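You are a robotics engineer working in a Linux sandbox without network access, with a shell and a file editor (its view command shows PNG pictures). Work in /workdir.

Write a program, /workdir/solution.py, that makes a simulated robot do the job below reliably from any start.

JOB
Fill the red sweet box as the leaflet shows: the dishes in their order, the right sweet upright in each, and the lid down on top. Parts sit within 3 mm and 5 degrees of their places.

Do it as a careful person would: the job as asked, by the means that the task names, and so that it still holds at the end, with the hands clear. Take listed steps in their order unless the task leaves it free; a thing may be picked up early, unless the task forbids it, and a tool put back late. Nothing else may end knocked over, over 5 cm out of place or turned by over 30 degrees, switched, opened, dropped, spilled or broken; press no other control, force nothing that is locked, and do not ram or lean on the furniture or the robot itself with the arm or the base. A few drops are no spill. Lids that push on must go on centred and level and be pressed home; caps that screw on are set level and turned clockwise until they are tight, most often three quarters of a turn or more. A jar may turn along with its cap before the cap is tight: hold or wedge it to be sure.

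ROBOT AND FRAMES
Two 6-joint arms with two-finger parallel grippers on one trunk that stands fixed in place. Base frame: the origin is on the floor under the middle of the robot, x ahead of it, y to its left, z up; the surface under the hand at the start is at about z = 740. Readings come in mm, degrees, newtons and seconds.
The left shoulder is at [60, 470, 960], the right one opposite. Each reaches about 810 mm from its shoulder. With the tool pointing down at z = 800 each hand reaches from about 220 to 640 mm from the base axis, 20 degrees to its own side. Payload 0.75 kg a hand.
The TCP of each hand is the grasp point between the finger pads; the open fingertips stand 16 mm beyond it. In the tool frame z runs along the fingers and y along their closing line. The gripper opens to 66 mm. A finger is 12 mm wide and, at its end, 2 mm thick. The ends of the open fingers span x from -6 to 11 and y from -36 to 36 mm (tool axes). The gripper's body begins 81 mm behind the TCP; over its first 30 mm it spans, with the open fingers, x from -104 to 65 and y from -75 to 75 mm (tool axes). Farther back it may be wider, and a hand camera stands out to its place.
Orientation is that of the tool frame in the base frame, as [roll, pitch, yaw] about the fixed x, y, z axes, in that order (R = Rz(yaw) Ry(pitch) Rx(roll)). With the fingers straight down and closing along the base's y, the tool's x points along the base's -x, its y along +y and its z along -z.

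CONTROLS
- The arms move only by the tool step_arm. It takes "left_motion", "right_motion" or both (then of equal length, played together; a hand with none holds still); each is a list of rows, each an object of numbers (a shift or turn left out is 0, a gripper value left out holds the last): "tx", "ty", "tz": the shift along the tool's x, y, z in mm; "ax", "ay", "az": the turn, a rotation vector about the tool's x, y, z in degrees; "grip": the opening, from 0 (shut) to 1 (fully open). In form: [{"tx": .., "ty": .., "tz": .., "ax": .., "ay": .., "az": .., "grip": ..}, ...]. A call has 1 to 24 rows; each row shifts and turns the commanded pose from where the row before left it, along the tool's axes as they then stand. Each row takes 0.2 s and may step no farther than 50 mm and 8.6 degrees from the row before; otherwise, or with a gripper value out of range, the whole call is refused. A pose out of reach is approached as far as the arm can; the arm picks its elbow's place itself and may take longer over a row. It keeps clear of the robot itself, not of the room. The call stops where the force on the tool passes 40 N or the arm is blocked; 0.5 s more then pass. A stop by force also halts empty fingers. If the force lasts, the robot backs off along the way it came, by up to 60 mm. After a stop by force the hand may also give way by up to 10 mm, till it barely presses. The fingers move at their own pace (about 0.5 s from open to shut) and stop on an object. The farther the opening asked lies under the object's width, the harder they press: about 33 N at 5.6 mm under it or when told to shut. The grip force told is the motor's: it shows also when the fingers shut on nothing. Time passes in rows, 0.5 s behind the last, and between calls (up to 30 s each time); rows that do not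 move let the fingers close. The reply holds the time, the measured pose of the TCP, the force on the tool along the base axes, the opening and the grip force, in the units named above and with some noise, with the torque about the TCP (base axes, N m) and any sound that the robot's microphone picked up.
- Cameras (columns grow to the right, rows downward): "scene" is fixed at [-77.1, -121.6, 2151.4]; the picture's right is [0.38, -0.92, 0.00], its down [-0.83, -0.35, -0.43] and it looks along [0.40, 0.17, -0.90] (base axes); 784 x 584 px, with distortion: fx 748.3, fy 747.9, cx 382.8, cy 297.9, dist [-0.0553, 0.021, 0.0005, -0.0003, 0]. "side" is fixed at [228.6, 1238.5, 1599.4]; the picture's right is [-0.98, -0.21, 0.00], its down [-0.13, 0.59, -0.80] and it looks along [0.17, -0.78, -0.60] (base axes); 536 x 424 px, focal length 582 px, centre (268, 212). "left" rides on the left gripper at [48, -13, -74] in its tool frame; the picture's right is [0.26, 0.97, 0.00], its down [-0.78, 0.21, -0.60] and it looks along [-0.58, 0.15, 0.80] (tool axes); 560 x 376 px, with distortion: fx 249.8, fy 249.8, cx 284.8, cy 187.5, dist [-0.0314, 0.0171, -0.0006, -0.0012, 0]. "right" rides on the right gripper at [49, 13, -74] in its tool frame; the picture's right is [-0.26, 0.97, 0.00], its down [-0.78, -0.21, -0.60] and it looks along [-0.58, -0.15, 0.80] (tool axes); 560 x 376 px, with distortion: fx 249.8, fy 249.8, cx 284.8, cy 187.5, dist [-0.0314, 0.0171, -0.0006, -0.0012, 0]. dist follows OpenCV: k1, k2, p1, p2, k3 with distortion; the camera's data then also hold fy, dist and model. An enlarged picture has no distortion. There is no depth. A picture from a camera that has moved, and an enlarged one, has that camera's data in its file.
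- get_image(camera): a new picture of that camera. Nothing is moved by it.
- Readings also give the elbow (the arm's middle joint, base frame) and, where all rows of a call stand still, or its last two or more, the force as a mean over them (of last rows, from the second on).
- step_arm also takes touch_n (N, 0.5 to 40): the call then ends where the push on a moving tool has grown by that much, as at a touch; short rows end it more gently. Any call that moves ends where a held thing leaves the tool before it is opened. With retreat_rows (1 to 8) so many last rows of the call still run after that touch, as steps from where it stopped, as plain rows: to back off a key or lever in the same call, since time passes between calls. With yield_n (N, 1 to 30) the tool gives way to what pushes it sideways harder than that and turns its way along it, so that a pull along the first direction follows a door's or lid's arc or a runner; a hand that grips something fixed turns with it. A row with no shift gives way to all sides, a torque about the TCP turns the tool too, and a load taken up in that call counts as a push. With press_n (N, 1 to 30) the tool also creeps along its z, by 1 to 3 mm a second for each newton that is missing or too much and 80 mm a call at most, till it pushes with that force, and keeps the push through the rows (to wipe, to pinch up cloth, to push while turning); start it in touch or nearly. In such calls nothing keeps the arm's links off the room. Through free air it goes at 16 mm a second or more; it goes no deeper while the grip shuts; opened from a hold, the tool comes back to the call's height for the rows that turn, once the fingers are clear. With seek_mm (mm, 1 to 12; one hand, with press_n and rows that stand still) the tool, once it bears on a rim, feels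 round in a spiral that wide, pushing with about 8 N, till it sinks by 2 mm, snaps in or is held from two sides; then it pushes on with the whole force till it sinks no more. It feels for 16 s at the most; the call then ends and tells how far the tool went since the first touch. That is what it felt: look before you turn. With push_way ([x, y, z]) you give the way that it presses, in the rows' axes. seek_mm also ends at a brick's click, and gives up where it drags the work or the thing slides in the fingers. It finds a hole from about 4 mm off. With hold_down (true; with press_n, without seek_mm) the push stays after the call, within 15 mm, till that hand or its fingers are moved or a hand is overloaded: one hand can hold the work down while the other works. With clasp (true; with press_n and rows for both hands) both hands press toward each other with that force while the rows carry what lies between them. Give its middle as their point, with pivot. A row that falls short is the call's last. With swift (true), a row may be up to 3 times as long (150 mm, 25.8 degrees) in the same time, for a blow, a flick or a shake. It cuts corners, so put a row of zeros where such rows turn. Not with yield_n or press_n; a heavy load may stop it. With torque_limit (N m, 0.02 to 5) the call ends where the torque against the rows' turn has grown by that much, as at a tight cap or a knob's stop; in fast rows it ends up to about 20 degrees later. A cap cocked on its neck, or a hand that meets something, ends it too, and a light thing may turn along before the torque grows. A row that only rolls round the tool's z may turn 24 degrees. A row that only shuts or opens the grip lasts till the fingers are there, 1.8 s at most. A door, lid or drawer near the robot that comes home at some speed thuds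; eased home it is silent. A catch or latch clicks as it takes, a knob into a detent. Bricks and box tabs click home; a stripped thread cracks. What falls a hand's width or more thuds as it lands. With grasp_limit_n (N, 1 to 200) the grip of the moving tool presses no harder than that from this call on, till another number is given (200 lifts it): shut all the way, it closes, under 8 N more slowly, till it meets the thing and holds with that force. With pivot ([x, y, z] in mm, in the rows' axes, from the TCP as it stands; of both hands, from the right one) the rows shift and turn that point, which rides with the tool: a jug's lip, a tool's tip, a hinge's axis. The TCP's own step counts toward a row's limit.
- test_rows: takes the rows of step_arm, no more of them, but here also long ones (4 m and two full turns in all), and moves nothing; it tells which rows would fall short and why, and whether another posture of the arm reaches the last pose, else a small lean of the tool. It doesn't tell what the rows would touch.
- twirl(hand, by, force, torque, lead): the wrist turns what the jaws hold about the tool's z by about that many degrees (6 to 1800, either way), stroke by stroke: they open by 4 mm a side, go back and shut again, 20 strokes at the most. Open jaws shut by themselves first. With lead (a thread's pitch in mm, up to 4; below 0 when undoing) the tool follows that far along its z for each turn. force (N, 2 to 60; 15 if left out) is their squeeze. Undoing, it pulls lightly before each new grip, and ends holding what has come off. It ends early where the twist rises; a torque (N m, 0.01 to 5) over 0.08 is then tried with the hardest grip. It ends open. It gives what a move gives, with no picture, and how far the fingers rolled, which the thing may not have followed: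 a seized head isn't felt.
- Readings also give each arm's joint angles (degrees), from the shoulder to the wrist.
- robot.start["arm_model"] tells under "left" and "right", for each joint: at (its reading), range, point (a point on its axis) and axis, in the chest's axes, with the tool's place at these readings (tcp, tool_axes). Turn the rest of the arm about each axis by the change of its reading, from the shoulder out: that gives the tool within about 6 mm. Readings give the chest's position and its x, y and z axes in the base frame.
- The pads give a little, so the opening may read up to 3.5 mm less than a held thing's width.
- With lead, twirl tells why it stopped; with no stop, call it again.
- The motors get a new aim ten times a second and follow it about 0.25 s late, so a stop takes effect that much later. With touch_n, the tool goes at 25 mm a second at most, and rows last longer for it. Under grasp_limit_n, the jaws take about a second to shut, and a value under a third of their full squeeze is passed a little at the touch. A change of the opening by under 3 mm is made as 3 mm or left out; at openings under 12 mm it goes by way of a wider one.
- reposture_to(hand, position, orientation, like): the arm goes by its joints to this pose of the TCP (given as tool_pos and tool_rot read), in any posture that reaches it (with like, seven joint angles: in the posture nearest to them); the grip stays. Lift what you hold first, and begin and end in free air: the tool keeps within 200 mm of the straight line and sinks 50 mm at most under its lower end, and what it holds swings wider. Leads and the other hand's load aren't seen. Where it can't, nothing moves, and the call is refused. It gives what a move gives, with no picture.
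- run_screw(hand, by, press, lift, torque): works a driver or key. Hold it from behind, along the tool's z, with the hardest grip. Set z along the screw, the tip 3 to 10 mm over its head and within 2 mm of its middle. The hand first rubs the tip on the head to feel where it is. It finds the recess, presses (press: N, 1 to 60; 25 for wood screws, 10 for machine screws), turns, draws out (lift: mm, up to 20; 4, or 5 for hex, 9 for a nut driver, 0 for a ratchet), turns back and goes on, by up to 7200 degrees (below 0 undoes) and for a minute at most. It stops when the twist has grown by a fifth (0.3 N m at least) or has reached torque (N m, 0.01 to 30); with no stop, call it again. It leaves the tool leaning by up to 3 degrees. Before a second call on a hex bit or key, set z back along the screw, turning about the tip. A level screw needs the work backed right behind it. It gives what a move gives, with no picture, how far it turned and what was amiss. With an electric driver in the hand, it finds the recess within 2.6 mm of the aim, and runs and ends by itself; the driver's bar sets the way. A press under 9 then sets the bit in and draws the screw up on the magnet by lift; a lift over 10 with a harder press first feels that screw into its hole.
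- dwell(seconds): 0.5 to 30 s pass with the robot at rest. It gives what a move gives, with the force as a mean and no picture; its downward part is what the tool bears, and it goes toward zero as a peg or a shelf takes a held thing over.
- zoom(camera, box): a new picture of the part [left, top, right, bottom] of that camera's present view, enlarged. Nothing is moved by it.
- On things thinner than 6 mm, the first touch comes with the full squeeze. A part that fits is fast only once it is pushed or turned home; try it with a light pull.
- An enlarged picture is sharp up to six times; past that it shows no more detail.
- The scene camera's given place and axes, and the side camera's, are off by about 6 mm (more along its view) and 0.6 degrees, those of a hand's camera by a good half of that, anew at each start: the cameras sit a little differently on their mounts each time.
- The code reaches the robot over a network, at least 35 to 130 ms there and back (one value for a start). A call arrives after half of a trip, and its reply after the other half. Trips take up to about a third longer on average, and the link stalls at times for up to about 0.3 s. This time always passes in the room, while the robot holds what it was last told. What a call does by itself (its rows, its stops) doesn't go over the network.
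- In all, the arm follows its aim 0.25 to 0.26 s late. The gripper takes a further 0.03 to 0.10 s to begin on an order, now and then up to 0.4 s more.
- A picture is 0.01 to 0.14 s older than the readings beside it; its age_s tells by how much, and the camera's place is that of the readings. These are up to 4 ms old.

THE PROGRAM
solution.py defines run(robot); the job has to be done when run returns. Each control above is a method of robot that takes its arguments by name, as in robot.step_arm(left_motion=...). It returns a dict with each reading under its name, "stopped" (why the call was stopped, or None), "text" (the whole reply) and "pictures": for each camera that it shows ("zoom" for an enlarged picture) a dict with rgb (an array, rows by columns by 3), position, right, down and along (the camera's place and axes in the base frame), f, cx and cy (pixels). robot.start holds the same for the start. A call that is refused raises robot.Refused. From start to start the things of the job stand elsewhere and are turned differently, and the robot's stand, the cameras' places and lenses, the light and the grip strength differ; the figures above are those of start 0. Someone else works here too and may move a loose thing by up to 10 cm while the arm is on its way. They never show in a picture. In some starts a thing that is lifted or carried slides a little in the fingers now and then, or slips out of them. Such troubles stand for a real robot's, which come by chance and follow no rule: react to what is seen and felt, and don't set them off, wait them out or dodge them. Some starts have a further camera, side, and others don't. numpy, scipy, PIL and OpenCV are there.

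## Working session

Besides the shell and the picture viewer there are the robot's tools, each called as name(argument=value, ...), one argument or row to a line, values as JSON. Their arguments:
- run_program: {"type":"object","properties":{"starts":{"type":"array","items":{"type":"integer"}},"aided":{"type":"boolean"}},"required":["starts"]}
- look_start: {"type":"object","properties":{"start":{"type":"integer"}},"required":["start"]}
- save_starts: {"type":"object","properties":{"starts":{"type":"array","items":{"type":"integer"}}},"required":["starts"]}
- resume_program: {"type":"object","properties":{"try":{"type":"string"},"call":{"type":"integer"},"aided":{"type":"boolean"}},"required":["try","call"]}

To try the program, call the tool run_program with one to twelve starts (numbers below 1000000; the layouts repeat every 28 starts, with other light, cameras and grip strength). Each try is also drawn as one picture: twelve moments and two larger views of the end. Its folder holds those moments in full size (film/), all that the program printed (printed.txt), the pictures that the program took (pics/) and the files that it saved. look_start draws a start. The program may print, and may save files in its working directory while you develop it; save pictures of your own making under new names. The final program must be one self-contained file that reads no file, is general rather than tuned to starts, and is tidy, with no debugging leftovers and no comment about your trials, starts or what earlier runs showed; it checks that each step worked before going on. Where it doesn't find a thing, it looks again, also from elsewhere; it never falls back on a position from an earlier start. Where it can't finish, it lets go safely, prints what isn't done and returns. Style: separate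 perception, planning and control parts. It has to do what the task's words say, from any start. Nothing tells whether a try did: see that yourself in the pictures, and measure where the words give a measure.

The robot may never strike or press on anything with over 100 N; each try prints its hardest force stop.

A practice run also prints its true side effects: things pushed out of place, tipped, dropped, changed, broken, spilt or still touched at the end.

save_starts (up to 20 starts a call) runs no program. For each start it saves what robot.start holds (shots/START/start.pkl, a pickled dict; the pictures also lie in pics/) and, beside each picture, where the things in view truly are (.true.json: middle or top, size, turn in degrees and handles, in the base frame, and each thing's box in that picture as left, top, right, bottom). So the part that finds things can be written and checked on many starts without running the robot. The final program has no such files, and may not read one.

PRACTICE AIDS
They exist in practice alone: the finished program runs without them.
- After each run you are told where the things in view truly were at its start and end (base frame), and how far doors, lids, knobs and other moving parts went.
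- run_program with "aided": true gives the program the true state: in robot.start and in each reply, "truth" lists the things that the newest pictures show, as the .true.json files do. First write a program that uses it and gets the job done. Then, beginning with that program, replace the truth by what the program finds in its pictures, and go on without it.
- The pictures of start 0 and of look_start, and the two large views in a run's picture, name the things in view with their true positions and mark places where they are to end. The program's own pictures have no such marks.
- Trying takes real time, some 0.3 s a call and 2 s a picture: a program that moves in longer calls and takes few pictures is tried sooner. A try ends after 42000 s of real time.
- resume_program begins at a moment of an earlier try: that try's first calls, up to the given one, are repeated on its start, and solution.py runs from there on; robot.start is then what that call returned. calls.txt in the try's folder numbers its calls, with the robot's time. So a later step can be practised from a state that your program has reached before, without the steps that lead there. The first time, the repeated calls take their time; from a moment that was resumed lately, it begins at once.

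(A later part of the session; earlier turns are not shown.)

```bash
cd /workdir && cat src/d_vision.py src/e_world.py
```

```text
# ======================================================================================
# Perception: fitting shapes to the edges in one picture
# ======================================================================================

EDGE_DIRECTIONS = 12
CLEAR_STEP = 0.11  # the relative change of colour over a slack that counts as half an edge


def hidden(eye, points, faces):
    """Which points lie behind one of the triangles, seen from the eye."""
    if not len(faces) or not len(points):
        return np.zeros(len(points), bool)
    a, b, c = (faces - eye).transpose(1, 0, 2)
    rays = points - eye
    volume = np.einsum("ij,ij->i", a, np.cross(b, c))
    u, v, w = (rays @ (np.cross(p, q) * np.sign(volume)[:, None]).T
               for p, q in ((a, b), (b, c), (c, a)))
    behind = (u + v + w) * (1 - 0.6 / norm(rays, axis=1))[:, None] > np.abs(volume)
    return ((u >= 0) & (v >= 0) & (w >= 0) & behind).any(1)


def closeness(slack):
    """A table that turns quarter pixels from an edge into a score from 1 to 0."""
    return np.float32(np.exp(-0.5 * (np.arange(256) / 4 / slack) ** 2).round(6))


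class View:
    """A picture without distortion. Points are given in its camera's frame."""

    def __init__(self, picture):
        self.rgb, self.f = picture["rgb"], picture["f"]
        self.centre = np.array([picture["cx"], picture["cy"]])
        self.size = np.array(self.rgb.shape[1::-1])
        self.lens = np.array([[self.f, 0, self.centre[0]], [0, self.f, self.centre[1]], [0, 0, 1]])
        if picture.get("dist") is not None:
            real = self.lens.copy()
            real[1, 1] = picture["fy"]
            self.rgb = cv2.remap(
                self.rgb, *cv2.initUndistortRectifyMap(real, np.array(picture["dist"]), None,
                                                       self.lens, self.size, cv2.CV_32FC1),
                cv2.INTER_CUBIC, borderMode=cv2.BORDER_REPLICATE)
        axes = np.c_[picture["right"], picture["down"], picture["along"]]
        self.told_pose = pose(picture["position"], Rotation.from_matrix(axes).as_matrix())
        self.smooth = cv2.GaussianBlur(self.rgb.astype(np.float32), (0, 0), 0.6) + 25

    @property
    def log(self):
        return cv2.log(self.smooth)

    def pixels(self, points):
        return points[..., :2] / np.maximum(points[..., 2:], 1) * self.f + self.centre

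    def shows(self, points, margin=4):
        pixels = self.pixels(points)
        return (points[..., 2] > 20) & ((pixels > margin) & (pixels < self.size - 1 - margin)).all(-1)

    def values_at(self, image, points):
        columns, rows = np.clip(self.pixels(points).round(), 0, self.size - 1).astype(int).T
        return image[rows, columns]

    def directions(self, edges):
        """The class of each edge piece's normal in the picture."""
        run = np.diff(self.pixels(edges.ends), axis=1)[:, 0]
        share = np.arctan2(run[:, 1], run[:, 0]) / np.pi + 0.5
        return np.round(share * EDGE_DIRECTIONS).astype(int) % EDGE_DIRECTIONS

    def edge_distance(self):
        """For each class of direction, how many quarter pixels each pixel is from such an edge."""
        smooth = cv2.GaussianBlur(self.log, (0, 0), 0.7)
        gx, gy = cv2.Sobel(smooth, -1, 1, 0), cv2.Sobel(smooth, -1, 0, 1)
        xx, yy, xy = (gx * gx).sum(2), (gy * gy).sum(2), (gx * gy).sum(2)
        angle, strength = 0.5 * np.arctan2(2 * xy, xx - yy), np.sqrt(xx + yy) * 250
        edges = cv2.Canny((strength * np.cos(angle)).astype(np.int16),
                          (strength * np.sin(angle)).astype(np.int16), 60, 130, L2gradient=True) > 0
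        step = np.pi / EDGE_DIRECTIONS
        blank = [~edges | (np.abs(wrap(angle - k * step, np.pi)) > 1.1 * step)
                 for k in range(EDGE_DIRECTIONS)]
        return np.stack([cv2.convertScaleAbs(cv2.distanceTransform(np.uint8(b), cv2.DIST_L2, 3), alpha=4)
                         for b in blank])

    def steps_across(self, edges, reach, slack):
        """Looks so many slacks (of so many pixels) across each piece: gives its normal, and the
        offsets and weights of the clearest steps in colour."""
        a, b = self.pixels(edges.ends).transpose(1, 0, 2)
        normal = unit(b - a)[:, ::-1] * (-1, 1)
        across, along = np.arange(-reach - 1, reach + 1.01, 0.5), np.linspace(0.08, 0.92, 9)
        grid = (a[:, None, None] + along[:, None, None] * (b - a)[:, None, None]
                + across[:, None] * normal[:, None, None] * slack)
        colours = cv2.remap(self.smooth, grid.astype(np.float32).reshape(len(a), -1, 2), None,
                            cv2.INTER_LINEAR, borderMode=cv2.BORDER_REPLICATE)
        profile = colours.reshape(*grid.shape[:3], 3).mean(1)
        steps = profile[:, 2:] - profile[:, :-2]
        slope, contrast = norm(steps, axis=2), norm(steps / profile[:, 1:-1], axis=2)[:, 1:-1]
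        before, here, after = slope[:, :-2], slope[:, 1:-1], slope[:, 2:]
        offsets = across[2:-2] + np.clip(0.25 * (before - after) / np.minimum(before - 2 * here + after, -1e-9), -1, 1)
        weights = ((here > before) & (here >= after)) / (1 + (CLEAR_STEP / (contrast + 1e-6)) ** 2)
        weights *= 1 - np.maximum(-np.sign(steps[:, 1:-1, 0]) * edges.signs[:, None], 0)
        best = np.arange(len(a))[:, None], np.argsort(-weights, axis=1)[:, :2 + int(reach / 2)]
        return normal, offsets[best], weights[best]

    def colours_within(self, points):
        mask = np.zeros(self.rgb.shape[:2], np.uint8)
        cv2.fillConvexPoly(mask, cv2.convexHull(self.pixels(points).round().astype(np.int32)), 1)
        return np.log(self.smooth[mask > 0])


def visible_edges(view, shape, place, blockers=()):
    """The shape's edge pieces that the picture should show, with the shape at this place in
    the camera's frame and these triangles in the way."""
    edges = shape.edges(inverse(place)[:3, 3])
    points = apply(place, edges.middles)
    keep = view.shows(points)
    for faces in (apply(place, shape.faces), *blockers):
        keep[keep] = ~hidden(np.zeros(3), points[keep], faces)
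    return edges[keep]


def pixel_spread(view, edges, place, spread):
    """How many pixels the edges may be off, if the place is unsure by these twists (columns)."""
    points = edges.middles[::max(1, len(edges) // 20)]
    there = view.pixels(apply(place, points))
    moved = [view.pixels(apply(twisted(place, twist), points)) - there for twist in spread.T]
    return np.sqrt(np.square(moved).sum((0, 2)).mean())


def search_place(view, edges, place, spread, patch=None, seed=0, crowd=700, rounds=9):
    """The place, within some multiples of the spread, where the edges match best. A patch gives
    points on the thing's surface, and a map of the picture that tells where they may lie."""
    random = np.random.default_rng(seed)
    edges = edges[::1 + len(edges) // 160]
    classes = view.directions(edges.moved(place))
    arms = np.float32(np.vstack([edges.middles, patch[0]] if patch else [edges.middles]) @ place[:3, :3].T)
    trials = np.r_[np.zeros((1, spread.shape[1])), random.normal(size=(4 * crowd, spread.shape[1]))]
    on_edge, within = np.s_[:, :len(edges)], np.s_[:, len(edges):]
    for _ in range(rounds):
        twists = trials @ spread.T
        pixels = view.pixels(arms @ np.float32(turn(twists[:, 3:]).transpose(0, 2, 1))
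                             + np.float32(place[:3, 3] + twists[:, None, :3]))
        slack = np.clip(np.sqrt(pixels[:200].var(0).sum(1).mean()) / 4, 1.2, 10)
        columns, rows = np.clip(pixels + 0.5, 0, view.size - 1).astype(int).transpose(2, 0, 1)
        distances = view.edge_distance[classes, rows[on_edge], columns[on_edge]]
        scores = closeness(slack)[distances].mean(1) - 0.002 * (trials ** 2).sum(1)
        if patch:
            scores += patch[1][rows[within], columns[within]].mean(1)
        elite = trials[np.argsort(-scores)[:40]]
        parent, one, other = random.integers(0, len(elite), (3, crowd))
        steps = (elite[one] - elite[other]) * random.uniform(0.1, 0.7, (crowd, 1))
        trials = np.r_[elite, elite[parent // random.integers(1, 4, crowd)] + steps]
    return twisted(place, spread @ trials[0])


def match_steps(slopes, offsets, weights, states, widths):
    """Draws each state to where its pieces lie on steps; gives the states, and for each
    piece its miss and how well it matches."""
    squares = np.einsum("ni,nj->nij", slopes, slopes).reshape(len(slopes), -1)
    size = slopes.shape[1]
    for width in (*widths, None):
        misses = offsets - (states @ slopes.T).astype(np.float32)[..., None]
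        matches = weights / (1 + (misses / (width or widths[-1])) ** 2) ** 2
        best = matches.argmax(2)[..., None]
        misses, matches = (np.take_along_axis(values, best, 2)[..., 0] for values in (misses, matches))
        if width:
            pull = matches * 2 / width ** 2
            states = states + np.linalg.solve((pull @ squares).reshape(-1, size, size) + np.eye(size),
                                              ((pull * misses) @ slopes - states)[..., None])[..., 0]
    return states, misses, matches


class Fit:
    """A shape's place refined on the picture's edges, from many starts within the spread.
    Its score is the share of the pieces that lie on an edge; slopes and misses are the weighted
    equations for a further twist; rivals are the twists to places that match nearly as well."""

    STARTS = np.random.default_rng(0).normal(size=(150, 6)) * np.linspace(0, 1.3, 150)[:, None]

    def __init__(self, view, edges, place, spread, roughness=Shape.roughness):
        self.view, self.edges, self.place = view, edges, place
        self.slack = max(1.0, roughness * view.f / np.median(apply(place, edges.middles)[:, 2]))
        doubt = pixel_spread(view, edges, place, spread) / self.slack
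        if doubt > 9:
            self.place = place = search_place(view, edges, place, spread)
            spread, doubt = square_root(np.linalg.inv(np.linalg.inv(spread @ spread.T + 1e-4 * np.eye(6)) + np.eye(6) / 4)), 5
        slopes, offsets, weights = self.look(3 + 1.7 * doubt)
        states, _, matches = match_steps(slopes @ spread, offsets, weights, self.STARTS, (3, 2.2, 1.7, 1.5, 1.5))
        merits = matches.mean(1) - 0.006 * (states ** 2).sum(1)
        state, odds = states[merits.argmax()], np.exp((merits - merits.max()) / 0.02)
        self.rivals = spread @ (states - state).T * np.sqrt(odds / odds.sum())
        self.place = twisted(place, spread @ state)
        slopes, offsets, weights = self.look(3.5)
        (state,), (misses,), (matches,) = match_steps(
            slopes @ spread, offsets + (slopes @ spread @ state)[:, None], weights, state[None], (1.5,) * 3)
        self.place = twisted(place, spread @ state)
        trust = np.sqrt(2 * matches)
        self.slopes, self.misses, self.score = slopes * trust[:, None], misses * trust, matches.mean()

    def look(self, reach):
        """The steps across the pieces, and how far a twist moves the pieces, in slacks."""
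        edges = self.edges.moved(self.place)
        normal, offsets, weights = self.view.steps_across(edges, reach, self.slack)
        points = edges.middles
        pull = np.c_[normal, -(normal * points[:, :2]).sum(1) / points[:, 2]] * self.view.f / points[:, 2:]
        slopes = np.c_[pull, np.radians(np.cross(points - self.place[:3, 3], pull))]
        return slopes / self.slack, np.float32(offsets), np.float32(weights)


def sweep_table(view, camera, shape, yaws, step, area):
    """Tries the shape all over an area (x0, x1, y0, y1) of the table. Gives the places that
    match better than their surroundings, the best first."""
    x0, x1, y0, y1 = area
    grid = int((y1 - y0) / step) + 1, int((x1 - x0) / step) + 1
    to_camera = inverse(camera)
    scale = view.f / (camera[2, 3] - TABLE_Z)
    near = (closeness(max(1.0, 0.7 * step * scale))[distances] for distances in view.edge_distance)
    near = [n - 0.7 * cv2.blur(n, (int(30 * scale),) * 2) for n in near]
    strides = view.lens @ to_camera[:3, [1, 0]] * step
    scores = np.zeros((len(yaws), *grid[::-1]), np.float32)
    for score, yaw in zip(scores, yaws):
        typical = to_camera @ shape.standing((x0 + x1) / 2, (y0 + y1) / 2, yaw)
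        edges = shape.edges(inverse(typical)[:3, 3])
        keep = np.flatnonzero(~hidden(inverse(typical)[:3, 3], edges.middles, shape.faces))
        keep = keep[np.linspace(0, len(keep) - 1, min(len(keep), 48)).astype(int)]
        classes = view.directions(edges.moved(typical))
        corners = apply(to_camera @ shape.standing(x0, y0, yaw), edges.middles) @ view.lens.T
        for i in keep:
            score += cv2.warpPerspective(near[classes[i]], np.c_[strides, corners[i]], grid,
                                         flags=cv2.INTER_NEAREST | cv2.WARP_INVERSE_MAP) / len(keep)
    best = scores.max(0)
    window = np.ones((int(min(shape.radius, 60) / step) | 1,) * 2, np.uint8)
    peaks = np.argwhere((best == cv2.dilate(best, window)) & (best > 0.2))
    return [shape.standing(x0 + i * step, y0 + j * step, yaws[scores[:, i, j].argmax()])
            for i, j in sorted(peaks, key=lambda peak: -best[tuple(peak)])]


# ======================================================================================
# Perception: one Kalman filter over a tree of frames (arms, cameras and things)
# ======================================================================================

DRIFT = np.array([0.7, 0.7, 0.7, 0.3, 0.3, 0.3])  # what the arm's error model leaves over
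DRIFT_RANGE = 60.0                                # joint travel over which that changes
TOPPLED = 42.0                                    # the tilt from which a sweet is off its foot


class Setback(Exception):
    """A step did not work out; the job goes on from what is seen next."""


class Frames(dict):
    def __missing__(self, name):
        raise Setback(f"{name} has been lost from sight")


class Rigid:
    def __init__(self, local):
        self.local = local

    def state(self):
        return self.local, np.eye(6)

    def correct(self, change):
        self.local = twisted(self.local, change)


class Linkage:
    """An arm whose true joint angles differ from the readings with posture and load."""

    SIGMAS = np.r_[[1.6] * 6, [0.9] * 12, 0.0, 0.2, 0.5, 1.0, 1.0, 0.0]

    def __init__(self):
        self.joints = np.zeros(6)
        self.weights = np.zeros((4, 6))

    @staticmethod
    def features(joints):
        angles = np.radians(joints)
        return np.stack([np.ones_like(angles), np.sin(angles), np.cos(angles),
                         gravity_torques(joints)], -2)

    def errors(self, joints):
        return (self.features(joints) * self.weights).sum(-2)

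    def state(self):
        chain = forward(self.joints + self.errors(self.joints))
        return chain[0], np.tile(joint_slopes(*chain), 4) * self.features(self.joints).ravel()

    def correct(self, change):
        self.weights = self.weights + change.reshape(4, 6)

    @property
    def local(self):
        return self.tool_at(self.joints)

    def tool_at(self, joints):
        return forward(joints + self.errors(joints))[0]

    def joints_for(self, tool):
        joints = true = backward(tool)
        for _ in range(3):
            joints = true - self.errors(joints)
        return joints


class World:
    def __init__(self):
        self.nodes, self.parents, self.spans = Frames(), Frames(), {}
        self.table = rectangle(*WORK_AREA)
        self.woods, self.last_seen = {}, {}
        self.doubted = set()  # things that may lean, lie on their side or be mistaken
        self.elusive = set()  # things that a search of the whole table did not turn up
        self.mirages = []     # names and spots of things that a close look did not bear out
        self.cov = np.zeros((0, 0))
        self.openings = {}
        for hand in HANDS:
            self.put(hand + " shoulder", None, pose(SHOULDER[hand]), (3, 3, 3, 0.3, 0.3, 0.3))
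            self.add(hand + " arm", hand + " shoulder", Linkage(), Linkage.SIGMAS)
            self.put(hand + " wrist", hand + " arm", pose(), (2, 2, 2, 0.7, 0.7, 0.7))
            self.put(hand, hand + " wrist", pose(), DRIFT)

    @property
    def things(self):
        return [name for name in SHAPES if name in self.nodes]

    def children(self, parent):
        return [name for name in self.things if self.parents[name] == parent]

    def add(self, name, parent, node, sigmas):
        if name not in self.spans:
            self.spans[name] = slice(len(self.cov), len(self.cov) + len(sigmas))
            self.cov = np.pad(self.cov, (0, len(sigmas)))
        self.nodes[name], self.parents[name] = node, parent
        self.cov[self.spans[name]] = self.cov[:, self.spans[name]] = 0
        self.loosen(name, sigmas)

    def put(self, name, parent, local, sigmas):
        self.add(name, parent, Rigid(local), sigmas)

    def forget(self, name):
        for child in self.children(name):
            self.forget(child)
        if name in self.nodes:
            place = self.place(name)
            if name not in self.doubted or name not in self.last_seen:
                self.last_seen[name] = shifted(SHAPES[name].standing(*place[:2, 3], yaw_of(place)), UP * 14)
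            del self.nodes[name]

    def is_last_resort(self, name, spot):
        """Whether a thing was last at this spot, and has been found nowhere else."""
        return name in self.elusive & set(self.last_seen) and norm((self.last_seen[name][:3, 3] - spot)[:2]) < 10

    def is_mirage(self, name, spot):
        return not self.is_last_resort(name, spot) and any(
            other == name and norm((there - spot)[:2]) < 20 for other, there in self.mirages)

    def is_taken(self, name, spot):
        """Whether another thing of the same kind is known to be at this spot."""
        kind = SWEETS if name in SWEETS else DISHES if name in DISHES else ()
        return any(norm(self.place(other)[:3, 3] - spot) < 16 for other in self.obstacles(name, *self.doubted)
                   if other in kind)

    def whereabouts(self, name):
        return self.place(name) if name in self.nodes else self.last_seen[name]

    def loosen(self, name, sigmas):
        self.cov[self.spans[name], self.spans[name]] += np.diag(np.square(sigmas))

    def freedom(self, name):
        """The twists (columns) by which a thing typically strays when it is nudged."""
        if self.parents[name] in HANDS:
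            turns = (0, 0, 0) if name in BALLS else (0.4, 3, 0.2)
            return carry_twist(PINCH, self.nodes[name].local[:3, 3]) * (1, 0.15, 1, *turns)
        if name in SWEETS:
            return np.diag((1, 1, 0.3, 0, 0, 0) if name in BALLS else (1, 1, 0.3, 1, 1, 0))
        rocks = 1.0 if self.parents[name] else 0.0 if name in ("box", "board") else 0.2
        return np.diag(np.r_[1, 1, rocks, np.array((rocks, rocks, 1)) * 60 / SHAPES[name].radius])

    def nudge(self, name, size):
        freedom = self.freedom(name) * size
        self.cov[self.spans[name], self.spans[name]] += freedom @ freedom.T

    def pin(self, name, local, sigmas):
        """Takes in that a thing has about this pose in its parent's frame."""
        place, slopes = self.relation(name, self.parents[name])
        self.update(slopes, twist_between(place, local), np.diag(np.square(sigmas)))

    def is_firm(self, name):
        return self.cov.diagonal()[self.spans[name]].max() < 0.7

    def read(self, readings):
        for hand in HANDS:
            joints = told_joints(readings, hand)
            kept = np.exp(-norm(joints - self.joints(hand)) / DRIFT_RANGE)
            self.nodes[hand + " arm"].joints = joints
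            self.openings[hand] = readings[hand + "_opening"]
            self.nodes[hand].correct((kept - 1) * twist_between(pose(), self.nodes[hand].local))
            self.cov[self.spans[hand]] *= kept
            self.cov[:, self.spans[hand]] *= kept
            self.loosen(hand, DRIFT * np.sqrt(1 - kept ** 2))

    def frame(self, name):
        """A frame's pose in the base frame, and its twist for each unit of the state."""
        if name is None:
            return pose(), np.zeros((6, len(self.cov)))
        outer, slopes = self.frame(self.parents[name])
        local, own = self.nodes[name].state()
        place = outer @ local
        slopes = carry_twist(outer[:3, 3], place[:3, 3]) @ slopes
        slopes[:, self.spans[name]] += both_axes(outer[:3, :3]) @ own
        return place, slopes

    def relation(self, name, seen_from):
        (place, slopes), (outer, outer_slopes) = self.frame(name), self.frame(seen_from)
        slopes = slopes - carry_twist(outer[:3, 3], place[:3, 3]) @ outer_slopes
        return inverse(outer) @ place, both_axes(outer[:3, :3].T) @ slopes

    def place(self, name, seen_from=None):
        place = pose() if name is None else self.place(self.parents[name]) @ self.nodes[name].local
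        return place if seen_from is None else inverse(self.place(seen_from)) @ place

    def update(self, slopes, misses, noise, gate=np.inf):
        """Takes in a measurement, unless it is more surprising than the gate allows."""
        total = slopes @ self.cov @ slopes.T + noise
        if misses @ np.linalg.solve(total, misses) > gate:
            return False
        gain = np.linalg.solve(total, slopes @ self.cov).T
        self.cov -= gain @ total @ gain.T
        self.cov = (self.cov + self.cov.T) / 2
        for name, node in self.nodes.items():
            node.correct(gain[self.spans[name]] @ misses)
        return True

    def joints(self, hand):
        return self.nodes[hand + " arm"].joints

    def arm_parts(self, hand):
        return (self.nodes[hand + " shoulder"].local, self.nodes[hand + " arm"],
                self.nodes[hand + " wrist"].local @ self.nodes[hand].local)

    def tool_at(self, hand, joints):
        shoulder, arm, wrist = self.arm_parts(hand)
        return shoulder @ arm.tool_at(joints) @ wrist

    def joints_for(self, hand, tool):
        """The joint readings at which the tool truly has this pose."""
        shoulder, arm, wrist = self.arm_parts(hand)
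        return arm.joints_for(inverse(shoulder) @ tool @ inverse(wrist))

    def joints_within_reach(self, hand, tool):
        """The joints for this pose, or for one nearer to the shoulder if it is too far."""
        inward = unit((SHOULDER[hand] - tool[:3, 3]) * (1, 1, 0))
        for pull in range(0, 300, 2):
            joints = self.joints_for(hand, shifted(tool, inward * pull))
            if joints[2] > JOINT_LOW[2] - 6:
                break
        return joints

    def obstacles(self, *besides):
        return [name for name in self.things if name not in besides and self.parents[name] not in HANDS]

    def clearance(self, points, names):
        """How far each point is from the table, the robot and these things, up to 40 mm."""
        result = np.minimum(points[..., 2] - TABLE_Z, beyond_robot(points)).clip(max=40.0)
        for name in names:
            shape, place = SHAPES[name], self.place(name)
            near = np.hypot(points[..., 0] - place[0, 3], points[..., 1] - place[1, 3]) < shape.radius + 40
            result[near] = np.minimum(result[near], shape.distance(apply(inverse(place), points[near])))
        return result

    def beyond_outline(self, name, points):
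        """How far points are from a thing, seen from above."""
        if name not in self.nodes:
            return np.full(points.shape[:-1], np.inf)
        place = self.place(name)
        return SHAPES[name].outline.distance((points - place[:3, 3]) @ about(2, yaw_of(place)))

    def beyond_table(self, points):
        return self.table.distance(points)

    def resting(self, name, place):
        """The parent and the pose of a thing that rests at this spot."""
        shape, spot = SHAPES[name], place[:3, 3]
        standing = shape.standing(*spot[:2], yaw_of(place))
        if name != "box" and "box" in self.nodes and self.beyond_outline("box", spot) < -10:
            if name == "lid":
                return "box", shifted(standing, UP * BOX_FLANGE)
            return "box", shifted(standing, UP * (BOX_FLOOR + DISH_FLOOR * (name in SWEETS)))
        if name in SWEETS and "board" in self.nodes:
            return None, resting_sweet(shape, spot, self.place("board"))
        return None, standing

    def settle(self, name, place, doubt):
        """Notes a thing as resting about at this place."""
        parent, rest = self.resting(name, place)
        rim = apply(rest, SHAPES[name].rim)
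        gap = min([self.beyond_outline(other, rim).min() for other in self.obstacles(name)], default=99)
        height, rock = 0.15, 0.1
        if name == "leaflet" or gap < 2 and name not in ("box", "board"):
            height = rock = min(doubt, 5.0)
        sigmas = np.array([doubt, doubt, height, rock, rock, 2.0])
        if name in SWEETS:
            sigmas *= (1, 1, 0.4, name not in BALLS, name not in BALLS, 0)
        if name in SWEETS or gap < 2:
            self.doubted.add(name)
        self.put(name, parent, inverse(self.place(parent)) @ rest, sigmas)

    def hold(self, name, hand, local):
        """Notes a thing as gripped, which ends all doubt about where it is."""
        self.put(name, hand, local, (0.3,) * 6)
        self.nudge(name, 1.0)
        self.doubted.discard(name)
        self.elusive.discard(name)
        self.last_seen.pop(name, None)
        self.mirages.clear()

    def perch(self, name, place, sigmas):
        """Notes a thing as lying just so, on whatever bears it."""
        parent = self.resting(name, place)[0]
        self.put(name, parent, inverse(self.place(parent)) @ place, sigmas)

    def note_axis(self, name, axes, merits):
        """Notes how a sweet rests, from the merits of the directions that its axis may have."""
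        place, toppled = self.place(name), axes[:, 2] < np.cos(np.radians(TOPPLED))
        rise = place[2, 3] - self.resting(name, place)[1][2, 3]
        # A ball that is off its foot lies higher.
        merits = merits + toppled * (2 * np.clip(rise - 3, -2.5, 2.5) if name in BALLS and rise < 9 else -3)
        # Foil mirrors its surroundings, so its outline tells little.
        merits = merits - toppled * 25 * (name == "foil")
        if toppled[merits.argmax()] or rise > 5:
            odds = np.exp((merits - merits.max()) / 2) * (axes @ axes[merits.argmax()] > 0.8)
            self.perch(name, pose(place[:3, 3], leaning(unit(odds @ axes))), (2, 2, 2, 0, 0, 0))
        else:
            self.settle(name, place, 2.0)
```

```bash
cd /workdir && cat src/f_eyes.py
```

```text
# ======================================================================================
# Perception: colours, tracking known things and finding missing ones
# ======================================================================================

# Colours as differences from the table's wood: log red/green, log blue/green, log brightness.
HUES = {"pink": (0.35, 0.25), "purple": (0.25, 0.75), "blue": (-0.6, 0.6), "green": (-0.6, -0.35),
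        "yellow": (0.05, -0.9), "orange": (0.34, -0.7), "white": (-0.11, 0.2), "lid": (0.8, 0.05),
        "mooncake": (0.34, -0.62), "tea": (-0.38, -0.62), "taro": (0.24, 0.72), "foil": (1.35, 0.2),
        "sesame": (0.23, -0.47), "peach": (0.47, 0.35), "almond": (-0.06, 0.09)}
BRIGHTNESS = {"mooncake": -0.72, "tea": -0.55, "taro": -0.42, "foil": -1.1,
              "sesame": -0.38, "peach": -0.18, "almond": 0.1}
CREAM = np.array([-0.06, 0.05])
GLARE = np.array([-0.13, 0.24])
OVEREXPOSED = 230

SEARCH_ORDER = (  # names, the turns to try, the step in mm
    (("leaflet",), np.arange(-36, 37, 1.5), 4.0), (("lid",), range(0, 60, 3), 3.0),
    (("box",), range(0, 60, 3), 3.0), (("board",), range(-27, 28), 3.0),
    (FANS, range(0, 360, 5), 2.0), (("white",), range(0, 60, 6), 2.0), (SWEETS, (0,), 1.5))
LARGE_THINGS = ("leaflet", "lid", "box", "board")
GOOD_FIT = 0.34
SURE_FIT = 0.5


def tint(log_colours):
    red, green, blue = np.moveaxis(log_colours, -1, 0)
    return np.stack([red - green, blue - green, (red + green + blue) / 3], -1)


def kinship(name, colours):
    """From 0 to 1, how near colours are to a paler or deeper shade of the thing."""
    hues, own = colours[..., :2] - CREAM, HUES[name] - CREAM
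    depth = np.clip(hues @ own / (own @ own), 0.4, 1.5)
    misses = norm(hues - depth[..., None] * own, axis=-1) / (0.07 + 0.12 * depth * norm(own))
    return np.exp(-misses ** 2)


def patches(rows, columns):
    """The work area in slightly overlapping pieces."""
    xs, ys = np.linspace(*WORK_AREA[:2], rows + 1), np.linspace(*WORK_AREA[2:], columns + 1)
    return [np.r_[x, y] + (-6, 6, -6, 6)
            for y, x in itertools.product(itertools.pairwise(ys), itertools.pairwise(xs))]


class Shot:
    """One picture, read against what is known of the world."""

    def __init__(self, world, camera, view):
        self.world, self.view = world, view
        self.camera = camera + " camera"
        self.hand = camera if camera in HANDS else None
        self.scores = {}

    def seen(self, name):
        return self.scores.get(name, 0) > GOOD_FIT

    def proves(self, name):
        return self.seen(name) and self.is_convincing(name, self.world.place(name, self.camera), self.scores[name])

    def is_convincing(self, name, place, score):
        """Edges alone may mislead, since the box's ribs and the dishes have like outlines."""
        spot = (self.world.place(self.camera) @ place)[:3, 3]
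        if self.world.is_taken(name, spot):
            return False
        if self.world.is_last_resort(name, spot):
            return score > GOOD_FIT
        points = apply(place, SHAPES[name].surface)
        points = points[self.view.shows(points)]
        for faces in self.blockers(self.places() | {name: place}).values():
            points = points[~hidden(np.zeros(3), points, faces)]
        share = kinship(name, self.colours_at(points)).sum() / max(len(points), 10)
        return score > (0.39 if name in SWEETS else SURE_FIT) and share > (0.08 if name == "lid" else 0.22)

    def places(self):
        """The known things that may be in the picture, in the camera's frame."""
        to_camera = inverse(self.world.place(self.camera))
        places = {name: to_camera @ self.world.place(name) for name in self.world.things}
        return {name: place for name, place in places.items()
                if self.view.shows(apply(place, SHAPES[name].faces.mean(1)), -200).any()}

    def blockers(self, places):
        faces = {name: apply(place, SHAPES[name].faces) for name, place in places.items()}
        if self.hand:
            faces[self.hand] = apply(self.world.place(self.hand, self.camera),
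                                     Fingers(self.world.openings[self.hand], 1.8).faces)
        return faces

    def edges(self, name, place, blockers):
        others = [faces for other, faces in blockers.items() if other != name]
        return visible_edges(self.view, SHAPES[name], place, others)

    def spread(self, name, nudge=0.0):
        """The twists by which a thing may be off its expected place, if it was nudged that much."""
        slopes = self.world.relation(name, self.camera)[1]
        cov = 2 * slopes @ self.world.cov @ slopes.T + np.diag(np.repeat((0.7, 0.4), 3) ** 2)
        if nudge:
            freedom = slopes[:, self.world.spans[name]] @ self.world.freedom(name) * nudge
            cov += freedom @ freedom.T
        return square_root(cov)

    def take_in(self, name, fit, coarseness=1.0, gate=np.inf):
        """Hands a fit to the filter, with the errors that all its edges have in common."""
        place, slopes = self.world.relation(name, self.camera)
        points = apply(fit.place, fit.edges.middles)
        middle, size = points.mean(0), max(norm(points.std(0)), 3.0)
        across = coarseness * np.hypot(0.15, 0.25 * norm(middle) / self.view.f)
        common = np.c_[np.diag(np.repeat((across, np.degrees(across / size)), 3)),
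                       np.r_[middle * across / size, 0, 0, 0]]
        basis, rows = np.linalg.qr(fit.slopes)
        common = rows @ np.c_[carry_twist(middle, fit.place[:3, 3]) @ common, fit.rivals]
        misses = rows @ twist_between(place, fit.place) + basis.T @ fit.misses
        return self.world.update(rows @ slopes, misses, np.eye(6) + common @ common.T, gate)

    def study_fingers(self):
        shape, place = Fingers(self.world.openings[self.hand]), self.world.place(self.hand, self.camera)
        fit = Fit(self.view, visible_edges(self.view, shape, place), place, self.spread(self.hand))
        if fit.score > SURE_FIT:
            self.take_in(self.hand, fit)
        self.scores[self.hand] = fit.score

    def joint_edges(self, anchor, names, blockers):
        """The visible edges of several things, in the frame of one of them."""
        return Edges.joined([self.edges(name, self.world.place(name, self.camera), blockers)
                             .moved(self.world.place(name, anchor)) for name in names])

    def align(self):
        """Finds the camera's place from all things at once, where it is still unsure."""
        places = self.places()
        blockers = self.blockers(places)
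        counts = {name: len(self.edges(name, place, blockers)) for name, place in places.items()
                  if self.world.parents[name] not in HANDS}
        if sum(counts.values()) < 40:
            return
        anchor = max(counts, key=counts.get)
        edges, spread = self.joint_edges(anchor, counts, blockers), self.spread(anchor)
        if pixel_spread(self.view, edges, places[anchor], spread) > 10:
            fit = Fit(self.view, edges, places[anchor], spread)
            if fit.score > GOOD_FIT:
                self.take_in(anchor, fit, coarseness=8.0)

    def track(self, name, blockers, keenly):
        """Finds a thing where it is expected, or else close by."""
        shape, place = SHAPES[name], self.world.place(name, self.camera)
        dishes = [dish for dish in self.world.children(name) if dish in DISHES and self.world.is_firm(dish)]
        edges = self.joint_edges(name, [name] + dishes, blockers)
        if len(edges) < (8 if name in SWEETS else 14):
            return
        if np.median(apply(place, edges.middles)[:, 2]) > (1.6 if self.hand else 3.0) * self.view.f:
            return
        fit = Fit(self.view, edges, place, self.spread(name), shape.roughness)
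        if fit.score < SURE_FIT and (keenly or len(edges) > 0.5 * len(shape.edges(inverse(place)[:3, 3]))):
            moved = Fit(self.view, edges, place, self.spread(name, 4), shape.roughness)
            if moved.score > max(fit.score, GOOD_FIT) + 0.1:
                fit = moved
                self.world.nudge(name, 4)
        self.scores[name] = fit.score
        coarseness = 1.0 if name in DISHES + ("box", "lid") else 2.0
        if self.seen(name) and not self.take_in(name, fit, coarseness, gate=30) and fit.score > SURE_FIT:
            self.world.nudge(name, 1.5)
            if self.hand:
                self.world.loosen(self.hand, DRIFT)
            self.take_in(name, fit, coarseness, gate=60)

    def study(self, *focus, alone=False):
        """Refines the places of the known things, and of the camera with them."""
        if self.hand and not alone:
            self.align()
        places = self.places()
        blockers = self.blockers(places)
        for name in sorted(places, key=lambda n: (n != "box", n in SWEETS, n in ("board", "leaflet"),
                                                  norm(places[n][:3, 3]) / SHAPES[n].radius)):
            if (name in focus or not alone) and self.world.parents[name] in (None, "box", self.hand):
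                self.track(name, blockers, name in focus)
        return self

    def axis_merits(self, name, axes):
        """How well a sweet matches the picture with its axis along each of these directions."""
        blockers, to_camera = self.blockers(self.places()), inverse(self.world.place(self.camera))
        places = [to_camera @ pose(self.world.place(name)[:3, 3], leaning(axis)) for axis in axes]
        merits = self.colour_merits if name in BALLS else self.edge_merits
        return np.array(list(merits(name, places, blockers)))

    def edge_merits(self, name, places, blockers):
        spread = np.diag((1.5, 1.5, 2, 1, 1, 1))
        for place in places:
            edges = self.edges(name, place, blockers)
            score = Fit(self.view, edges, place, spread, Sweet.roughness).score if len(edges) > 8 else 0.4
            yield (score - 0.4) * len(edges)

    def colour_merits(self, name, places, blockers):
        """Compares where the sweet's colour shows, in a plane across the view, with where it should."""
        plane = pose(places[0][:3, 3], leaning(unit(places[0][:3, 3])))
        points = apply(plane, np.mgrid[-50:50, -50:50, 0:1].T.reshape(-1, 3) / 2)
        shown = self.view.shows(points)
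        for other, faces in blockers.items():
            if other == self.hand or other in DISHES:
                shown &= ~hidden(np.zeros(3), points, faces)
        hues = self.colours_at(points)[:, :2]
        own = norm(hues - HUES[name], axis=1) < norm(hues - CREAM, axis=1)
        signs = np.float32([own & shown, ~own & shown]).T.reshape(100, 100, 2)
        for place in places:
            place, shares = inverse(plane) @ place, np.full((84, 84), 0.05, np.float32)
            for skin, share in SHAPES[name].zones[::1 if place[2, 2] < 0 else -1]:
                outline = cv2.convexHull(np.int32((apply(place, skin)[:, :2] * 1.97 + 42) * 16))
                cv2.fillConvexPoly(shares, outline, share, shift=4)
            odds = np.log(np.dstack([shares / 0.05, (1 - shares) / 0.95]))
            yield 0.04 * cv2.matchTemplate(signs, odds, cv2.TM_CCORR).max()

    def colours_at(self, points):
        return tint(np.log(self.view.values_at(self.view.smooth, points))) - self.wood

    def wood(self):
        """The table's colour in this picture, or else in the camera's last one that showed it."""
        spots = table_spots(8).reshape(-1, 3)
        points = apply(inverse(self.world.place(self.camera)), spots)
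        bare = self.view.shows(points) & (self.world.beyond_table(spots) < -8)
        for name in self.world.things:
            bare &= self.world.beyond_outline(name, spots) > 12
        for faces in self.blockers({}).values():
            bare &= self.view.values_at(self.view.rgb, points).max(1) < OVEREXPOSED
            bare[bare] = ~hidden(np.zeros(3), points[bare], faces)
        if bare.sum() > (400 if self.hand else 20):
            colours = tint(np.log(self.view.values_at(self.view.smooth, points[bare])))
            self.world.woods[self.camera] = np.median(colours, axis=0)
        return self.world.woods.get(self.camera, self.world.woods["scene camera"])

    def table_outline(self):
        """An octagon round the large stretches of wood, with one side along its near edge."""
        spots = table_spots(3)
        points = apply(inverse(self.world.place(self.camera)), spots.reshape(-1, 3))
        wooden = (np.abs(self.colours_at(points)) < (0.045, 0.065, 0.25)).all(1) & self.view.shows(points)
        wooden = cv2.morphologyEx(np.uint8(wooden).reshape(spots.shape[:2]), cv2.MORPH_OPEN, np.ones((5, 5)))
        _, labels, stats, _ = cv2.connectedComponentsWithStats(wooden)
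        areas = np.r_[0, stats[1:, cv2.CC_STAT_AREA]]
        spots = spots[areas[labels] > 0.15 * areas.max()]
        angles = min(np.arange(150, 210, 0.5), key=lambda a: ((spots - spots.mean(0)) @ heading(a)).max())
        angles += np.arange(0, 360, 45)
        return Outline(angles, [(spots @ heading(angle)).max() for angle in angles])

    def hunt(self, name, guess):
        """Looks far round a guess for a thing that may lie anyhow, and notes it there if that
        matches better than the place that it had."""
        world, shape, camera = self.world, SHAPES[name], self.world.place(self.camera)
        turns = np.array((12, 12, 16)) * (name not in SWEETS) * min(1, 80 / shape.radius)
        spread = both_axes(camera[:3, :3].T) * np.r_[22, 22, 9, turns]
        colours = cv2.GaussianBlur(kinship(name, tint(self.view.log) - self.wood), (0, 0), 1.5)
        best = GOOD_FIT + 0.3, None
        for seed in range(8):
            fit, share = self.fit_by_colour(name, inverse(camera) @ guess, spread, colours, seed)
            if fit and fit.score > max(GOOD_FIT, self.scores.get(name, 0) + 0.08) and fit.score + share > best[0]:
                if apply(camera @ fit.place, shape.surface)[:, 2].min() > TABLE_Z - 7:
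                    best = fit.score + share, camera @ fit.place
        if best[1] is not None:
            world.perch(name, best[1], np.r_[3, 3, 5, turns / 4])
        return best[1] is not None

    def fit_by_colour(self, name, place, spread, colours, seed):
        """One try at finding a thing: its fit, and the share of it that has its colour."""
        shape, fingers = SHAPES[name], self.blockers({})
        for scope in (1.0, 0.25, 0.0):
            edges, points = self.edges(name, place, fingers), shape.surface
            for faces in (apply(place, shape.faces), *fingers.values()):
                points = points[~hidden(np.zeros(3), apply(place, points), faces)]
            if min(len(edges), len(points)) < 14:
                return None, 0.0
            if scope:
                place = search_place(self.view, edges, place, spread * scope, (points, colours), seed)
        fit = Fit(self.view, edges, place, spread / 8, shape.roughness)
        return fit, self.view.values_at(colours, apply(fit.place, points)).mean()

    def likeness(self, names, place):
        """For each of these names, from 0 to 1, how well the colours at this place suit it."""
        shape = SHAPES[names[0]]
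        patch = circle(10).corners(z=4) if names[0] in SWEETS else shape.outline.corners(3, shape.top)
        colours = tint(self.view.colours_within(apply(place, patch))) - self.wood
        if len(colours) < 20:
            return [0.0] * len(names)
        if names[0] in SWEETS:
            known = np.array([(*HUES[name], BRIGHTNESS[name]) for name in names])
            slack = (0.04, 0.06, 0.2) + np.abs(known) * (0.15, 0.15, 0.0)
            return 1 / (1 + (((colours.mean(0) - known) / slack) ** 2).sum(1) / 6)
        hues = colours[:, :2]
        glare = np.clip(hues @ GLARE / (GLARE @ GLARE), 0, 1)
        vivid = norm(hues - np.outer(glare, GLARE), axis=1) > 0.15
        if names[0] in FANS:
            votes = (hues[vivid] @ unit([HUES[name] for name in FANS]).T).argmax(1)
            return [np.sum(votes == FANS.index(name)) / max(len(votes), 0.15 * len(hues))
                    for name in names]
        if names[0] == "white":
            return [min(1.0, 1.3 * np.mean(~vivid & (glare > 0.2)))]
        if names[0] == "board":
            around = norm(self.colours_at(apply(place, shape.rim * (1.5, 1.05, 1)))[:, :2], axis=1)
            return [(np.mean(~vivid & (glare > 0.2) & (colours[:, 2] > 0.13)) * np.mean(around < 0.09)) ** 1.5]
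        return [1.0]

    def is_vacant(self, name, place):
        """Whether a missing thing could lie here, with the known things where they are."""
        world, spot = self.world, place[:3, 3]
        if world.beyond_table(spot) > 30 and name not in world.elusive or world.is_mirage(name, spot):
            return False
        holders = ("board", "box") + DISHES * (name in SWEETS) + SWEETS * (name not in SWEETS)
        return all(world.beyond_outline(other, spot) > 8 for other in world.obstacles(*holders))

    def sightings(self, names, yaws, step, area):
        """Looks for things of one kind in an area: gives merit, name and pose of each match."""
        camera = self.world.place(self.camera)
        blockers = self.blockers(self.places())
        spread = both_axes(camera[:3, :3].T) * (step, step, 2, 0.5, 0.5, 2)
        spots = sweep_table(self.view, camera, SHAPES[names[0]], list(yaws), step, area)
        spots = (spot for spot in spots if any(self.is_vacant(name, spot) for name in names))
        for spot in itertools.islice(spots, 40 if "board" in names else 12):
            for name, likeness in zip(names, self.likeness(names, inverse(camera) @ spot)):
                parent, place = self.world.resting(name, spot)
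                place = inverse(camera) @ place
                edges = self.edges(name, place, blockers) if likeness > 0.3 else ()
                if len(edges) >= (10 if name in SWEETS else 30):
                    fit = Fit(self.view, edges, place, spread, SHAPES[name].roughness)
                    wary = parent and name in STEPS
                    if self.is_convincing(name, fit.place, fit.score) if wary else fit.score > GOOD_FIT:
                        yield fit.score * likeness, name, camera @ fit.place


class Eyes:
    def __init__(self, robot, world):
        self.robot, self.world = robot, world
        self.lenses = {}
        for camera in ("scene",) + HANDS:
            view = View(robot.get_image(camera=camera)["pictures"][camera])
            self.lenses[camera] = view
            if camera in HANDS:
                mount = inverse(told_tool_pose(robot.start, camera)) @ view.told_pose
                world.put(camera + " camera", camera, mount, (5, 4, 7, 0.4, 0.4, 0.4))
            else:
                world.put("scene camera", None, view.told_pose, (7, 7, 14, 0.6, 0.6, 0.6))

    def shoot(self, camera, points=None):
        """A picture, enlarged round these points (base frame) if any are given."""
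        if points is not None:
            lens = self.lenses[camera]
            pixels = lens.pixels(apply(inverse(self.world.place(camera + " camera")), points))
            low, high = np.clip((pixels.min(0), pixels.max(0)), 0, lens.size)
            size = lens.size * max(*((high - low) / lens.size), 1 / 6)
            if size[0] < 0.9 * lens.size[0]:
                low = np.clip((low + high - size) / 2, 0, lens.size - size)
                reply = self.robot.zoom(camera=camera, box=[int(v) for v in (*low, *(low + size))])
                return Shot(self.world, camera, View(reply["pictures"]["zoom"]))
        return Shot(self.world, camera, View(self.robot.get_image(camera=camera)["pictures"][camera]))

    def look(self, camera, *focus):
        return self.shoot(camera).study(*focus)

    def look_closely(self, camera, name, margin=15.0):
        """Studies a picture that is enlarged round the thing."""
        shape = SHAPES[name]
        corners = np.vstack([shape.outline.corners(-margin, z) for z in (-shape.waist, shape.top)])
        return self.shoot(camera, apply(self.world.place(name), corners)).study(name)

    def look_at_fingers(self, hand):
        self.shoot(hand).study_fingers()
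        tips = list(itertools.product((-14, 16), (-46, 46), (-10, 20)))
        self.shoot(hand, apply(self.world.place(hand), tips)).study_fingers()

    def discover(self, wanted, shots):
        """Adds those of the wanted things that show in the shots, each given with its area."""
        for group, yaws, step in SEARCH_ORDER:
            names = [name for name in group if name in wanted and name not in self.world.things]
            if not names:
                continue
            found = [(*sighting, shot) for shot, area in shots
                     for sighting in shot.sightings(names, yaws, step, area)]
            for _, name, place, shot in sorted(found, key=lambda sighting: -sighting[0]):
                if name not in self.world.things and shot.is_vacant(name, place):
                    self.world.settle(name, place, 25.0)
                    if not shot.study(name, alone=True).seen(name):
                        self.world.forget(name)
                    elif name in STEPS and (name in self.world.elusive or not shot.proves(name)):
                        self.world.doubted.add(name)

    def review(self, wanted, shots):
        """Drops those of the wanted things that have gone, and looks for all that are missing."""
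        for shot, _ in shots:
            shot.study()
        for name in wanted:
            scores = [shot.scores[name] for shot, _ in shots if name in shot.scores]
            if scores and max(scores) < GOOD_FIT and name in self.world.children(None):
                self.world.forget(name)
        self.discover(wanted, shots)

    def all_in_place(self):
        """Whether the scene camera shows all that stands on the table where it was."""
        shot = self.look("scene")
        doubtful = [name for name in self.world.children(None) if name == "box" or not shot.seen(name)]
        return all(self.look_closely("scene", name, 50).scores.get(name, 1) > GOOD_FIT for name in doubtful)

    def survey(self, wanted):
        """Goes over the table with the scene camera: as a whole, then enlarged piece by piece."""
        whole = self.shoot("scene")
        if not self.world.things:
            self.world.table = whole.table_outline()
        self.review([name for name in wanted if name in LARGE_THINGS], [(whole, WORK_AREA)])
        tiles = []
        for x0, x1, y0, y1 in patches(3, 5):
            corners = itertools.product((x0 - 50, x1 + 50), (y0 - 50, y1 + 50), [TABLE_Z + 15])
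            tiles.append((self.shoot("scene", list(corners)), (x0, x1, y0, y1)))
        self.review([name for name in wanted if name not in LARGE_THINGS], tiles)
```

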